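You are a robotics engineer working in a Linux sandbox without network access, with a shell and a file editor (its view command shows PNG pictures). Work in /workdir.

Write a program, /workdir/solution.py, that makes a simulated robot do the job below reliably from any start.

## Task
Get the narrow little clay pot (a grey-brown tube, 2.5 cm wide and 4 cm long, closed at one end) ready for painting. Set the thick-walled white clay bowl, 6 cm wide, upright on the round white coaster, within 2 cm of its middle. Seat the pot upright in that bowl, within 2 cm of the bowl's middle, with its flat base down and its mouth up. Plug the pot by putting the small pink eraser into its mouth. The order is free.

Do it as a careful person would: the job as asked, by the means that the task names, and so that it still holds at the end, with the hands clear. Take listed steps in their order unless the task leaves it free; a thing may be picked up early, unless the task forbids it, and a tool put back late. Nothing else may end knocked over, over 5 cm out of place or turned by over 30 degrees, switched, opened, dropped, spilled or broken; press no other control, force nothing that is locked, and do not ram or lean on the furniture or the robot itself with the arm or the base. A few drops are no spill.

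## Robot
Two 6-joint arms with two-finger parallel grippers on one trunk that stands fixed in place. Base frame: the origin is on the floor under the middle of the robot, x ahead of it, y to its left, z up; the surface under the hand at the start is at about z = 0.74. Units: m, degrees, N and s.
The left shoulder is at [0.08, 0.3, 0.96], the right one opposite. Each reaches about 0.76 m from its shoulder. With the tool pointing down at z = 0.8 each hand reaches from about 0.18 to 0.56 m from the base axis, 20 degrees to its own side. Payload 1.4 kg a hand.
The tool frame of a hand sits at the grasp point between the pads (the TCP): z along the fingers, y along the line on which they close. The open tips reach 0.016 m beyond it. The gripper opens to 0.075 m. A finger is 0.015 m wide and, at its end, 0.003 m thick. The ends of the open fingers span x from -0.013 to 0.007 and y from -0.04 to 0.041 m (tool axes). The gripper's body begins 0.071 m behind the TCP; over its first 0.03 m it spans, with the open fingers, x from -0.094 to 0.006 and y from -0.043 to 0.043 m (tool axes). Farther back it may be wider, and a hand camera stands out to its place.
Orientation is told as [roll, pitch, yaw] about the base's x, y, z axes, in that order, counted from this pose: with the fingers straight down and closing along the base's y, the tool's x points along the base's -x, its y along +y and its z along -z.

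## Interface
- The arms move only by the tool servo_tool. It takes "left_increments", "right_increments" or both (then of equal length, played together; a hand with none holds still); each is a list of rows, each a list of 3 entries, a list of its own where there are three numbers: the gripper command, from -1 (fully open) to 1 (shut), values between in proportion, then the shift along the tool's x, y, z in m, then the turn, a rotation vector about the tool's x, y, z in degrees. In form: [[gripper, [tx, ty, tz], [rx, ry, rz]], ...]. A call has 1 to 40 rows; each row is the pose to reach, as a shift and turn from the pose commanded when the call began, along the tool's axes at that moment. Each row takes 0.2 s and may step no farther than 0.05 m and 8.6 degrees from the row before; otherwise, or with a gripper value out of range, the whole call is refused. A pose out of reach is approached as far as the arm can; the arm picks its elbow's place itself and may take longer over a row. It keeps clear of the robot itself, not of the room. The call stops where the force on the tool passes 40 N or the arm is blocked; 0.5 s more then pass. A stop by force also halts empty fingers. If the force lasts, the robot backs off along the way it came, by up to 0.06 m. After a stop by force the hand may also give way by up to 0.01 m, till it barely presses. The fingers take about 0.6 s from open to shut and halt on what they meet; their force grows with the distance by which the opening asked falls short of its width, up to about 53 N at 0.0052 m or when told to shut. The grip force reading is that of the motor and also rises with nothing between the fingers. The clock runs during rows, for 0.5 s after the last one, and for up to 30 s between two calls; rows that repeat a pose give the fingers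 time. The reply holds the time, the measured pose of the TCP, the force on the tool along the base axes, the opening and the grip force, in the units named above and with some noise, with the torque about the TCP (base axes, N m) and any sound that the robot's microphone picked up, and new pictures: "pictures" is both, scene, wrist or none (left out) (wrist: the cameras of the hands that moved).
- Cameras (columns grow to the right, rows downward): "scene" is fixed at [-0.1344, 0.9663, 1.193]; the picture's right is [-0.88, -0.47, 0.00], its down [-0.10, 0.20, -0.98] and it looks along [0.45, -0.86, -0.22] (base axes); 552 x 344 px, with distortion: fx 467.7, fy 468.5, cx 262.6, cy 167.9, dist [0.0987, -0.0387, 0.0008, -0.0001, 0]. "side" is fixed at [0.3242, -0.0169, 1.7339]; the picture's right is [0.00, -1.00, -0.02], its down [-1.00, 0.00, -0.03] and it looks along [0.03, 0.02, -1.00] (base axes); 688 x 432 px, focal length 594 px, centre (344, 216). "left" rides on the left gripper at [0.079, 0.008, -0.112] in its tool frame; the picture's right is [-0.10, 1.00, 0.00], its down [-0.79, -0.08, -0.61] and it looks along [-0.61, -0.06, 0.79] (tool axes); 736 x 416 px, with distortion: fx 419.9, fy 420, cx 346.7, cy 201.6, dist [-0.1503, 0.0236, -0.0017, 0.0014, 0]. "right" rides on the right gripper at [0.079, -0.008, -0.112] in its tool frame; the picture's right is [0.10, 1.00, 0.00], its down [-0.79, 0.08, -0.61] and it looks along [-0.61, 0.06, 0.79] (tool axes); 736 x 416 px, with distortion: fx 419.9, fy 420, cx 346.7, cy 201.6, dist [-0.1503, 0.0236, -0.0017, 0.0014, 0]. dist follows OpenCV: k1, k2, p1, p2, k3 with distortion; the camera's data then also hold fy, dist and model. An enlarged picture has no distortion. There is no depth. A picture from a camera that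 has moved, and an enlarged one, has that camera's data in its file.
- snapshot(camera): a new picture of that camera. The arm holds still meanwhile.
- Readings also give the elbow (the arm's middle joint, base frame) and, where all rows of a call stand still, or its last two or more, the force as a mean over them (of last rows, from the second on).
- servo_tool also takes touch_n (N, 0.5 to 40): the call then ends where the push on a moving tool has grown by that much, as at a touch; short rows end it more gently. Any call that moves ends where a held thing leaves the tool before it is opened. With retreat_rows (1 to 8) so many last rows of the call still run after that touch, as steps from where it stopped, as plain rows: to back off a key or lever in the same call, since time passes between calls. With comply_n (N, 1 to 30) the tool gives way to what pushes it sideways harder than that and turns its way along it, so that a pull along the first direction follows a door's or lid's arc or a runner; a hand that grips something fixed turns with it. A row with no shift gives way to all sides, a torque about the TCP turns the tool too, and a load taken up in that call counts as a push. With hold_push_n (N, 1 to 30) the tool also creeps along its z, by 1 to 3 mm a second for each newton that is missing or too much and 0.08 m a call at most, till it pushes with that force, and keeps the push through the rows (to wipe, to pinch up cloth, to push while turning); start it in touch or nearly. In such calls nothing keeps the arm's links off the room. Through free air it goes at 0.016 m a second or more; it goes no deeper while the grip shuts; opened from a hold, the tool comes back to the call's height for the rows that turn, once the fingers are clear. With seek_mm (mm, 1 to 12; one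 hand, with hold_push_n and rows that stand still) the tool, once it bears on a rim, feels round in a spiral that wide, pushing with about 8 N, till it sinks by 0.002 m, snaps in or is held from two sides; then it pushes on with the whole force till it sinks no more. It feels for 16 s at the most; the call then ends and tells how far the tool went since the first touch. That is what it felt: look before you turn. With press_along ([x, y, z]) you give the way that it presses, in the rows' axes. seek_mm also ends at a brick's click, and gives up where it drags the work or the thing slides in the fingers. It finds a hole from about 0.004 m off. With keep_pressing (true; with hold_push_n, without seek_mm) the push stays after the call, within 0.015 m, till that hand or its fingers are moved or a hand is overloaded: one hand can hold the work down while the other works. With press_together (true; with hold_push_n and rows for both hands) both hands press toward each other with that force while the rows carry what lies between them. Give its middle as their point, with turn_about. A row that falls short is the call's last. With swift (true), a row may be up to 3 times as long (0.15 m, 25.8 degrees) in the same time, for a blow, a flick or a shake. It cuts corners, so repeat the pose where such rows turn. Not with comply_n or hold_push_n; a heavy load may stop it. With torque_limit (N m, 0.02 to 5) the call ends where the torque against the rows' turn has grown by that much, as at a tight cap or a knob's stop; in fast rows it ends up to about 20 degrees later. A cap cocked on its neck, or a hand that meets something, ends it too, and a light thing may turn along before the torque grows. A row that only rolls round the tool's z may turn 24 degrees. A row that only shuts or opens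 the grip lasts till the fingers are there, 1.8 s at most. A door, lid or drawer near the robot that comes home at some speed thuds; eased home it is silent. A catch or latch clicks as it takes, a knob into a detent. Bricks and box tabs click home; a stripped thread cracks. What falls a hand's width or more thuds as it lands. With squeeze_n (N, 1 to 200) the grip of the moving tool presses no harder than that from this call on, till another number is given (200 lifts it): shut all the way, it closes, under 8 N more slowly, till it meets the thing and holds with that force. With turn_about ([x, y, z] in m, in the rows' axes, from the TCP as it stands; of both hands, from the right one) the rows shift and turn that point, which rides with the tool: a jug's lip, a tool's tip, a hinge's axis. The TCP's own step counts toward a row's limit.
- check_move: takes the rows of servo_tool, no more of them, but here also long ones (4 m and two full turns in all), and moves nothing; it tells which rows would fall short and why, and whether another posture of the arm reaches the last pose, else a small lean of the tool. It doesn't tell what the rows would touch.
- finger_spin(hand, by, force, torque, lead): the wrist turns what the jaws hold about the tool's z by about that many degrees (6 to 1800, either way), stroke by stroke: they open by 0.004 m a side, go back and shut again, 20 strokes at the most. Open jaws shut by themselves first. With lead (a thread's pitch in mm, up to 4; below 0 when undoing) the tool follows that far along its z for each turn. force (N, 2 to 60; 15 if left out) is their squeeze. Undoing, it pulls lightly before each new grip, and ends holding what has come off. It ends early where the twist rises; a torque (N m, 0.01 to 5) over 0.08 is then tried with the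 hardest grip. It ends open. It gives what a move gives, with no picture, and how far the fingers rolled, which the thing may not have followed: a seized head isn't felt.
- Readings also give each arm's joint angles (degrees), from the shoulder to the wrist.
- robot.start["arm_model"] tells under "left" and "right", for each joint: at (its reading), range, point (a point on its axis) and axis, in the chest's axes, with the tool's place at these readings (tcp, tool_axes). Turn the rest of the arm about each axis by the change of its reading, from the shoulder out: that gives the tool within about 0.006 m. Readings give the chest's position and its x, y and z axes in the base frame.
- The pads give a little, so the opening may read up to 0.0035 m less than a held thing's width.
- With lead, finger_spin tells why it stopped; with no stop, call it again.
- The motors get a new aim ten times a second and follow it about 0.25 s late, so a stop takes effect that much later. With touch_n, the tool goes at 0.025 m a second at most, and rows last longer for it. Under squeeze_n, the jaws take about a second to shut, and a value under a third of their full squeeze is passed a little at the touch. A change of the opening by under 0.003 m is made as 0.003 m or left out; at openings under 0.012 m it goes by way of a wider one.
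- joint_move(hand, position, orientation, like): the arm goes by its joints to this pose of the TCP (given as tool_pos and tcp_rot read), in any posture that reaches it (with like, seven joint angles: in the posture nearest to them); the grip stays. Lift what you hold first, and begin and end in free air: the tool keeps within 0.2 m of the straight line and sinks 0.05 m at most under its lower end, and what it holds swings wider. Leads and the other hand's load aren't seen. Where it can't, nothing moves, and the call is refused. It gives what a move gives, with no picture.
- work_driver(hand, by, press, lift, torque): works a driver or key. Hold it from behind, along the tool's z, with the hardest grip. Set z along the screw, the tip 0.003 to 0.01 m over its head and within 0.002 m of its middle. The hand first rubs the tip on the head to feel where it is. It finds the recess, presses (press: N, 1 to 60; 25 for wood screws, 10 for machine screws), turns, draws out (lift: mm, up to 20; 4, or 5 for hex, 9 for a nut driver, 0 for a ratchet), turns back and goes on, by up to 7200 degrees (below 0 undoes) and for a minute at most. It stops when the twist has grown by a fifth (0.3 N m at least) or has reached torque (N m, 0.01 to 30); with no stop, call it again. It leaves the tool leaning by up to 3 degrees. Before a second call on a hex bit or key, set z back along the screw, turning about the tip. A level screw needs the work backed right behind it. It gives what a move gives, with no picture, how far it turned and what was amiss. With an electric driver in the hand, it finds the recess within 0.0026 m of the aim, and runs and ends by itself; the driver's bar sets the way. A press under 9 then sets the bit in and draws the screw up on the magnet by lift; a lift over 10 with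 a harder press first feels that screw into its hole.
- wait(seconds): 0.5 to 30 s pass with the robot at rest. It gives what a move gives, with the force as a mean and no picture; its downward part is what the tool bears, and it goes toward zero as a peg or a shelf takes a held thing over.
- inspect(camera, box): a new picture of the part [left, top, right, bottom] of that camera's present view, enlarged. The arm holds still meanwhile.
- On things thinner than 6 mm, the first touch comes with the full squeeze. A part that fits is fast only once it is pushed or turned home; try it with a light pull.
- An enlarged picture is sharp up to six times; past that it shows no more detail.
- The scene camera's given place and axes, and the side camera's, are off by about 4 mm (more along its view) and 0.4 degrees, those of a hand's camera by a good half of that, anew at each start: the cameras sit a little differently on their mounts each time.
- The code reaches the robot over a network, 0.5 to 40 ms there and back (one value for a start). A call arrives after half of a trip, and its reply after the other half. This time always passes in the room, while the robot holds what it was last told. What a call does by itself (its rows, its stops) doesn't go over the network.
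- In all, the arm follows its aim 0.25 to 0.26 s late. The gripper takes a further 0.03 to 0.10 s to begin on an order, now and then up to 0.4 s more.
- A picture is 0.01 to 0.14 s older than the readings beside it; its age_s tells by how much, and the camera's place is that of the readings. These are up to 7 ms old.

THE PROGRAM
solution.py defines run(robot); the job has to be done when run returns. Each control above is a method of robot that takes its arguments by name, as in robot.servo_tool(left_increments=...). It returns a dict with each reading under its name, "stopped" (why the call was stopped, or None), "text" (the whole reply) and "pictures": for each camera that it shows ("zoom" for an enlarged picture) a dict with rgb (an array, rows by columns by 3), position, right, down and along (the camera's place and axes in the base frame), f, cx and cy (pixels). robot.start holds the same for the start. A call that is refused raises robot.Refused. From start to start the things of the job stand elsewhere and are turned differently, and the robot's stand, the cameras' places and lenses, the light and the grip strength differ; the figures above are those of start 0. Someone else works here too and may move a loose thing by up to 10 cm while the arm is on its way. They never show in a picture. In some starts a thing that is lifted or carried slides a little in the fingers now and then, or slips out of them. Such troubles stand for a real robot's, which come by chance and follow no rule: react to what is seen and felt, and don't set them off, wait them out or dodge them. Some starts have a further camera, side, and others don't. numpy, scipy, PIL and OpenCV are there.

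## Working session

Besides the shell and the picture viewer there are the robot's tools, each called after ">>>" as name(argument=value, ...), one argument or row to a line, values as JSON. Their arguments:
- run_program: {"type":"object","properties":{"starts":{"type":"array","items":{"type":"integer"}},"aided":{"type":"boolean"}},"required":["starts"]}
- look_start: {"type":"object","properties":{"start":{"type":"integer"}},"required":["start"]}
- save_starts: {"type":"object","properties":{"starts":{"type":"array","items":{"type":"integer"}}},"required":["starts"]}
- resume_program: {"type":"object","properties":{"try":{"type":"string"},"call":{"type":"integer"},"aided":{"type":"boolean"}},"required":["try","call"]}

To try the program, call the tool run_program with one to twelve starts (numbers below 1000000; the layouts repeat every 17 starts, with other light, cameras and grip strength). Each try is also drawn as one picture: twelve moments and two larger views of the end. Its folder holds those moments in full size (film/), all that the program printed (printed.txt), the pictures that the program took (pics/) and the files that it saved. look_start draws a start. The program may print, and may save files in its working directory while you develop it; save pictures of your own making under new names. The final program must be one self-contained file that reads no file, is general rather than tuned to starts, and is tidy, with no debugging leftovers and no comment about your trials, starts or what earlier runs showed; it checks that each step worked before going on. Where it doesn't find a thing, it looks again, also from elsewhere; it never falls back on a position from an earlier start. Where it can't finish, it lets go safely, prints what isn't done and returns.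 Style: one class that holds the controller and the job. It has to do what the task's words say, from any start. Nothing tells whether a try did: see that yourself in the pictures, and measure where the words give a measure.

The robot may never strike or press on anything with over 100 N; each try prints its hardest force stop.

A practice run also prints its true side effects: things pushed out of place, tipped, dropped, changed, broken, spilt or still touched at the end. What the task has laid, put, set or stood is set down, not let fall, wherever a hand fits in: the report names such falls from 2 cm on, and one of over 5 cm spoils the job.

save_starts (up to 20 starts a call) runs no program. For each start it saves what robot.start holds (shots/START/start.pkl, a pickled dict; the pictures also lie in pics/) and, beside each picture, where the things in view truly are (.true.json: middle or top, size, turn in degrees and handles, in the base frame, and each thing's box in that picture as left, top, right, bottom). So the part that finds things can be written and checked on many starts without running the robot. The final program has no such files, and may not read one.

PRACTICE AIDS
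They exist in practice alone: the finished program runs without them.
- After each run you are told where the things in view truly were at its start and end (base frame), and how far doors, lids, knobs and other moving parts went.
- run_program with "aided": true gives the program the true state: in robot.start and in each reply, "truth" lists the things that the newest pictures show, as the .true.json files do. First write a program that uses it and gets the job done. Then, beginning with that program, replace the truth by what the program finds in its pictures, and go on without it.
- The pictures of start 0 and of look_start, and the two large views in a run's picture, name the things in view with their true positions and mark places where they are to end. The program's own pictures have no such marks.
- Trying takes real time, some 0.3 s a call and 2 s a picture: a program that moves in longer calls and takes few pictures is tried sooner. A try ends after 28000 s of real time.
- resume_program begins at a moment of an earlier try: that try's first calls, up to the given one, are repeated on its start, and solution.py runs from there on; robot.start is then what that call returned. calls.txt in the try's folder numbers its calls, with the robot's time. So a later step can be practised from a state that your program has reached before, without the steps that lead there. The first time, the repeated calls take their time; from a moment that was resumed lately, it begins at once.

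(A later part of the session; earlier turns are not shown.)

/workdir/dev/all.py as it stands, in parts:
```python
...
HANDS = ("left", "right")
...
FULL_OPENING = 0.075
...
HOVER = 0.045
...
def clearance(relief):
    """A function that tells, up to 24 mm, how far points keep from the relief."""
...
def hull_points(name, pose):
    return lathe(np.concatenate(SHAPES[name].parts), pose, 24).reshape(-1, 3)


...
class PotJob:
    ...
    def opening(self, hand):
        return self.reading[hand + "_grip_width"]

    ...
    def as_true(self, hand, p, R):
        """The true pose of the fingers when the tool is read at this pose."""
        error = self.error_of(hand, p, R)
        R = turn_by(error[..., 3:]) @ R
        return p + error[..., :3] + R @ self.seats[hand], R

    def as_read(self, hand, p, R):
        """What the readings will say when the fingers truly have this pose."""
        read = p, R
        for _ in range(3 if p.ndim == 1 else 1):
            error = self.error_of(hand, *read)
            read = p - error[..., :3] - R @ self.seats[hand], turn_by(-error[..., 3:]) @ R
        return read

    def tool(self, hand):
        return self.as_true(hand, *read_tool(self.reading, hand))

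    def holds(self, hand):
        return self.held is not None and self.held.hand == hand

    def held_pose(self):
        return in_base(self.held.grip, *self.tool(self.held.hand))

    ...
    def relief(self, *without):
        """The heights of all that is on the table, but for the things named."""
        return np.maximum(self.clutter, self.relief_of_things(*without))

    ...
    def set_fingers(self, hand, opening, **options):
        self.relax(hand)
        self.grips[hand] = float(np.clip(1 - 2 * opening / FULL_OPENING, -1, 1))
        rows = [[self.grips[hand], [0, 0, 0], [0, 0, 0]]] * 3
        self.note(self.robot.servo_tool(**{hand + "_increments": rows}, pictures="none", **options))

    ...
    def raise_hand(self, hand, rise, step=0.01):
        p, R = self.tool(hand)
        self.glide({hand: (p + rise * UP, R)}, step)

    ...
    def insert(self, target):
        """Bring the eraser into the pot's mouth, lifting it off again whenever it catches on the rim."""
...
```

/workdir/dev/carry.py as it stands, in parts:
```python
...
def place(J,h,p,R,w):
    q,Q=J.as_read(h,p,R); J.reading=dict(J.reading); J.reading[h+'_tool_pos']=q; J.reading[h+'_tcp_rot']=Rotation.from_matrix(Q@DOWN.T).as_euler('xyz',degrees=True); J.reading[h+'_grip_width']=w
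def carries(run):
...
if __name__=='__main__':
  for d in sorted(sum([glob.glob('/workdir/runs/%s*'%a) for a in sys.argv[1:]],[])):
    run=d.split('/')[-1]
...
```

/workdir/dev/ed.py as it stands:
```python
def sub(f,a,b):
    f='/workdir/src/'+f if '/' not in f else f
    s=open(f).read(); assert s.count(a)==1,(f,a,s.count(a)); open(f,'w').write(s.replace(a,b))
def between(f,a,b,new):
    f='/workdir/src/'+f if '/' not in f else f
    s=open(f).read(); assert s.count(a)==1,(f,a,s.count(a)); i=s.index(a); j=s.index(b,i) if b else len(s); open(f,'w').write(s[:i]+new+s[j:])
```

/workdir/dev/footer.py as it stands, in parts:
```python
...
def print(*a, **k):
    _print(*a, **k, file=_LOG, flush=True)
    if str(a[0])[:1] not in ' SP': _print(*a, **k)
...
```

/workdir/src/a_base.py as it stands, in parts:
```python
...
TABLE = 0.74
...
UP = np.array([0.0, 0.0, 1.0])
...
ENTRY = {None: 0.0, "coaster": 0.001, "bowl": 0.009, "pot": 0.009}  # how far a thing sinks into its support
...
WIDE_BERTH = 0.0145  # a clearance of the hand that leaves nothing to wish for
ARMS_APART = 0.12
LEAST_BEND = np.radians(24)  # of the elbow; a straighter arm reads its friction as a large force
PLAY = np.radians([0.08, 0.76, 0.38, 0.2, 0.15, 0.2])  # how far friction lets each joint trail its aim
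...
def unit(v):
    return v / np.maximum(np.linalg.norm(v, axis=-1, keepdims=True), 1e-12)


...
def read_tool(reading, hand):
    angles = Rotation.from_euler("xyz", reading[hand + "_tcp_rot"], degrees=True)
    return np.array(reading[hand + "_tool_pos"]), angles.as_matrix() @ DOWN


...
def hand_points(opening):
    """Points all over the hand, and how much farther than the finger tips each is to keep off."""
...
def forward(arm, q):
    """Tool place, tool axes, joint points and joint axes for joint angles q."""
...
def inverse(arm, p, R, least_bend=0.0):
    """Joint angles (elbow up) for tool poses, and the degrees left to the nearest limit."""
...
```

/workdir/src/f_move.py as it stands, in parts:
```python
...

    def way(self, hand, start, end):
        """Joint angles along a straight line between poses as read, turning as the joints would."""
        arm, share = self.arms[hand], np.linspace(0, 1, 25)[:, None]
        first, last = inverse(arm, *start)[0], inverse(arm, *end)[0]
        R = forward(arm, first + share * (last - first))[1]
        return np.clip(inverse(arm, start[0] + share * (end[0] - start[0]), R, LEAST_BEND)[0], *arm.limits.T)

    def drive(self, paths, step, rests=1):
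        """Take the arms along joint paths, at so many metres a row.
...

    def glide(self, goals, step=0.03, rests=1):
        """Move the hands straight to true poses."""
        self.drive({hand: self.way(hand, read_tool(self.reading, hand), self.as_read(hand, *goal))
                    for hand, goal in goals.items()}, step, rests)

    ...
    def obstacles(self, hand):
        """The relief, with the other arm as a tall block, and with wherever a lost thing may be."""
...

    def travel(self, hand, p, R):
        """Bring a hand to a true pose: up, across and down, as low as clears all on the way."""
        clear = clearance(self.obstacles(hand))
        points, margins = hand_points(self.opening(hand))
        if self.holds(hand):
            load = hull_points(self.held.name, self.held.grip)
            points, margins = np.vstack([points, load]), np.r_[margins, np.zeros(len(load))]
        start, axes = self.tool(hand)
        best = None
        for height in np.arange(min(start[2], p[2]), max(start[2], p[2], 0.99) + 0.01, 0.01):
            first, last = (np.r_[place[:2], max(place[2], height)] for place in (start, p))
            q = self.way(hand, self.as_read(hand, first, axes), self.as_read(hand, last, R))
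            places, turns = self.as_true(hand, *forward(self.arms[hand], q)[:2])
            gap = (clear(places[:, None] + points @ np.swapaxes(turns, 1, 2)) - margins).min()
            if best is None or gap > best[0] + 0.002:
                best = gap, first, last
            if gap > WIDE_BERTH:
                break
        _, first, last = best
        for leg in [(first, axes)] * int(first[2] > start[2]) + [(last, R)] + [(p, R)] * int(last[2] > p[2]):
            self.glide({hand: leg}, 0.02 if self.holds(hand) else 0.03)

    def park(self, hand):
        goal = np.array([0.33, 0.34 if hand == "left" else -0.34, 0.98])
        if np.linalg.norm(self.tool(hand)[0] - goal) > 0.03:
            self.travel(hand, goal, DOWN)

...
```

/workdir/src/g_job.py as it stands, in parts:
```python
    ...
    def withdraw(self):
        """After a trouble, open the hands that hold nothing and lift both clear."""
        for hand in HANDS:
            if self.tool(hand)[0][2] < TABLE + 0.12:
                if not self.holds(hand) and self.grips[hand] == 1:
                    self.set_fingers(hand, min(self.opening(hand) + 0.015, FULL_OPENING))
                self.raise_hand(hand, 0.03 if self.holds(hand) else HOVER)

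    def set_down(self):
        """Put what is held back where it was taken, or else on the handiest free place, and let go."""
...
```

```bash
cd /workdir && cp -r src src_031 && python - <<'E'
import sys; sys.path.insert(0,'dev')
from ed import *
sub('f_move.py','''    def way(self, hand, start, end):
        """Joint angles along a straight line between poses as read, turning as the joints would."""
        arm, share = self.arms[hand], np.linspace(0, 1, 25)[:, None]
        first, last = inverse(arm, *start)[0], inverse(arm, *end)[0]
        R = forward(arm, first + share * (last - first))[1]
        return np.clip(inverse(arm, start[0] + share * (end[0] - start[0]), R, LEAST_BEND)[0], *arm.limits.T)
''','''    def way(self, hand, start, end, swerve):
        """Joint angles along a line between poses as read, turning as the joints would.

        The middle of the line lies so far to its left."""
        arm, share = self.arms[hand], np.linspace(0, 1, 25)[:, None]
        first, last = inverse(arm, *start)[0], inverse(arm, *end)[0]
        R = forward(arm, first + share * (last - first))[1]
        line = end[0] - start[0]
        p = start[0] + share * line + swerve * np.sin(np.pi * share) ** 0.7 * unit(np.cross(UP, line))
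        return np.clip(inverse(arm, p, R, LEAST_BEND)[0], *arm.limits.T)
''')
sub('f_move.py','''    def glide(self, goals, step=0.03, rests=1):
        """Move the hands straight to true poses."""
        self.drive({hand: self.way(hand, read_tool(self.reading, hand), self.as_read(hand, *goal))
''','''    def glide(self, goals, step=0.03, rests=1, swerve=0.0):
        """Move the hands to true poses."""
        self.drive({hand: self.way(hand, read_tool(self.reading, hand), self.as_read(hand, *goal), swerve)
''')
between('f_move.py','    def travel(self, hand, p, R):','    def park(self','''    def crossing(self, hand, p, R):
        """The ends and the swerve of the lowest way across to a true pose that clears all.

        A load goes round a thing rather than over it, so that it has not far to fall; but it does
        not swerve toward the table's front edge, nor to the end of the arm's reach."""
        clear = clearance(self.obstacles(hand))
        points, margins = hand_points(self.opening(hand))
        start, axes = self.tool(hand)
        heights = np.arange(min(start[2], p[2]), max(start[2], p[2], 0.99) + 0.01, 0.005)
        routes = [(height, 0.0) for height in heights[::2]]
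        if self.holds(hand):
            load = hull_points(self.held.name, self.held.grip)
            points, margins = np.vstack([points, load]), np.r_[margins, np.full(len(load), LOAD_MARGIN)]
            routes = [(height, swerve) for height in heights for swerve in SWERVES]
        best, best_gap = None, -np.inf
        for height, swerve in sorted(routes, key=lambda route: route[0] + 0.4 * abs(route[1])):
            first, last = (np.r_[place[:2], max(place[2], height)] for place in (start, p))
            q = self.way(hand, self.as_read(hand, first, axes), self.as_read(hand, last, R), swerve)
            read = forward(self.arms[hand], q)[:2]
            places, turns = self.as_true(hand, *read)
            if swerve and (places[:, 0].min() < min(start[0], p[0]) - 0.01
                           or inverse(self.arms[hand], *read)[1].min() < 1):
                continue
            gap = (clear(places[:, None] + points @ np.swapaxes(turns, 1, 2)) - margins).min()
            if gap > WIDE_BERTH:
                return first, last, swerve
            if gap > best_gap + 0.002:
                best, best_gap = (first, last, swerve), gap
        return best

    def travel(self, hand, p, R):
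        """Bring a hand to a true pose: up, across and down."""
        start, axes = self.tool(hand)
        first, last, swerve = self.crossing(hand, p, R)
        step = 0.02 if self.holds(hand) else 0.03
        if first[2] > start[2]:
            self.glide({hand: (first, axes)}, step)
        self.glide({hand: (last, R)}, step, swerve=swerve)
        if last[2] > p[2]:
            self.glide({hand: (p, R)}, step)

''')
sub('a_base.py','''ARMS_APART = 0.12
''','''LOAD_MARGIN = -0.0035  # a load may pass that much closer
SWERVES = (0.0, -0.015, 0.015, -0.03, 0.03, -0.05, 0.05)  # of a load, to the left of its straight way
ARMS_APART = 0.12
''')
E
cat > dev/carry2.py <<'E'
from carry import *
H={}
for d in sorted(sum([glob.glob('/workdir/runs/%s*'%a) for a in sys.argv[1:]],[])):
    run=d.split('/')[-1]; out=[]
    for J,n,h,pose,way in carries(run):
        p,R=way.p+(ENTRY[way.support]+.022)*UP,way.R; t0=time.time()
        first,last,sw=J.crossing(h,p,R); t=time.time()-t0
        q=J.way(h,J.as_read(h,first,J.tool(h)[1]),J.as_read(h,last,R),sw); P,Q=J.as_true(h,*forward(J.arms[h],q)[:2])
        L=P[:,None]+hull_points(n,J.held.grip)@np.swapaxes(Q,1,2); z=(L[...,2].min(1).max()-TABLE)*1e3
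        out.append('%s %.0f%s (%.1fs)'%(n,z,' sw%+.0f'%(sw*1e3) if sw else '',t)); H.setdefault(n,[]).append(int(z))
    print(run,' | '.join(out),flush=True)
for n in H: print(n,sorted(H[n]))
E
cd dev && (python carry2.py 029 > /tmp/c1.txt 2>&1 & python carry2.py 028 027 > /tmp/c2.txt 2>&1; wait; cat /tmp/c1.txt /tmp/c2.txt)
```

```text
029_start43 pot 50 (0.2s) | eraser 62 (0.0s) | bowl 30 sw+15 (0.1s) | plugged pot 48 (0.1s)
029_start44 pot 45 (0.2s) | eraser 62 sw+30 (0.1s) | bowl 30 (0.1s) | plugged pot 48 (0.0s)
029_start45 pot 50 (0.3s) | eraser 62 (0.1s) | bowl 29 sw+15 (0.1s) | plugged pot 48 (0.0s)
029_start46 pot 45 (0.2s) | eraser 25 (0.0s) | eraser 62 (0.0s) | bowl 29 (0.0s) | plugged pot 48 (0.0s)
029_start47 pot 51 (0.3s) | eraser 62 (0.1s) | bowl 29 (0.0s) | plugged pot 48 (0.0s)
029_start48 pot 45 (0.2s) | eraser 62 (0.0s) | bowl 30 (0.0s) | plugged pot 48 (0.0s)
029_start49 pot 29 (0.1s) | pot 22 (0.0s) | pot 21 (0.0s) | eraser 25 (0.0s) | eraser 62 (0.1s) | bowl 29 sw+30 (0.1s) | plugged pot 48 (0.0s)
029_start50 pot 40 (0.2s) | eraser 62 sw-15 (0.1s) | bowl 70 (0.5s) | plugged pot 48 (0.0s)
029_start51 pot 35 (0.1s) | eraser 62 sw+30 (0.1s) | bowl 29 (0.0s) | plugged pot 48 (0.0s)
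029_start52 pot 40 (0.2s) | eraser 62 sw+30 (0.1s) | bowl 29 (0.0s) | plugged pot 48 (0.0s)
029_start53 pot 60 (0.4s) | eraser 62 (0.2s) | bowl 30 (0.0s) | plugged pot 48 (0.0s)
029_start55 pot 45 (0.2s) | eraser 62 (0.0s) | bowl 29 (0.0s) | plugged pot 48 (0.0s)
pot [21, 21, 29, 34, 39, 40, 44, 44, 45, 45, 49, 50, 50, 60]
eraser [24, 25, 61, 61, 61, 62, 62, 62, 62, 62, 62, 62, 62, 62]
bowl [29, 29, 29, 29, 29, 29, 29, 29, 29, 29, 29, 69]
plugged pot [47, 47, 47, 48, 48, 48, 48, 48, 48, 48, 48, 48]
027_start12 pot 30 (0.1s) | eraser 62 (0.0s) | bowl 29 (0.0s) | plugged pot 48 (0.0s)
027_start15 pot 24 (0.1s) | pot 21 sw+15 (0.1s) | eraser 62 (0.2s) | bowl 29 (0.1s) | plugged pot 48 (0.0s)
027_start19 pot 40 (0.2s) | eraser 62 (0.0s) | bowl 29 sw+15 (0.1s) | plugged pot 48 (0.1s)
027_start20 pot 46 (0.2s) | pot 22 (0.0s) | eraser 62 (0.0s) | bowl 60 (0.4s) | plugged pot 48 (0.1s)
027_start26 eraser 25 (0.0s) | eraser 62 (0.0s) | bowl 30 (0.1s) | plugged pot 50 (0.2s)
027_start8 pot 44 (0.2s) | eraser 62 sw+30 (0.1s) | bowl 29 (0.0s) | plugged pot 48 (0.0s)
028_start37 pot 45 (0.2s) | pot 21 (0.0s) | eraser 62 (0.0s) | bowl 55 (0.3s) | plugged pot 48 (0.1s)
028_start38 pot 35 (0.1s) | eraser 62 sw+30 (0.1s) | bowl 29 (0.0s) | plugged pot 48 (0.1s)
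028_start39 pot 50 (0.3s) | eraser 62 (0.0s) | bowl 30 (0.1s) | bowl 30 sw+50 (0.3s) | plugged pot 48 (0.0s)
028_start40 eraser 62 (0.1s) | bowl 45 (0.2s) | plugged pot 48 (0.2s)
028_start41 eraser 62 (0.0s) | bowl 50 (0.3s) | plugged pot 48 (0.2s)
028_start42 pot 40 (0.2s) | pot 35 (0.1s) | eraser 62 sw+30 (0.1s) | bowl 30 (0.0s) | plugged pot 48 (0.0s)
pot [20, 21, 22, 24, 29, 34, 35, 39, 40, 44, 45, 45, 49]
eraser [24, 61, 61, 61, 61, 61, 62, 62, 62, 62, 62, 62, 62]
bowl [29, 29, 29, 29, 29, 29, 29, 29, 29, 45, 49, 55, 60]
plugged pot [47, 47, 48, 48, 48, 48, 48, 48, 48, 48, 48, 49]
```

```bash
cd /workdir && python - <<'E'
import sys; sys.path.insert(0,'dev')
from ed import *
between('g_job.py','    def withdraw(self):','    def set_down(self):','''    def withdraw(self):
        """After a trouble, open the hands that hold nothing and lift both clear."""
        for hand in HANDS:
            if self.holds(hand):
                if clearance(self.relief())(hull_points(self.held.name, self.held_pose())).min() < 0.02:
                    self.raise_hand(hand, 0.02)
            elif self.tool(hand)[0][2] < TABLE + 0.12:
                if self.grips[hand] == 1:
                    self.set_fingers(hand, min(self.opening(hand) + 0.015, FULL_OPENING))
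                self.raise_hand(hand, HOVER)

''')
E
sh dev/build.sh
```

```text
2082 solution.py
```

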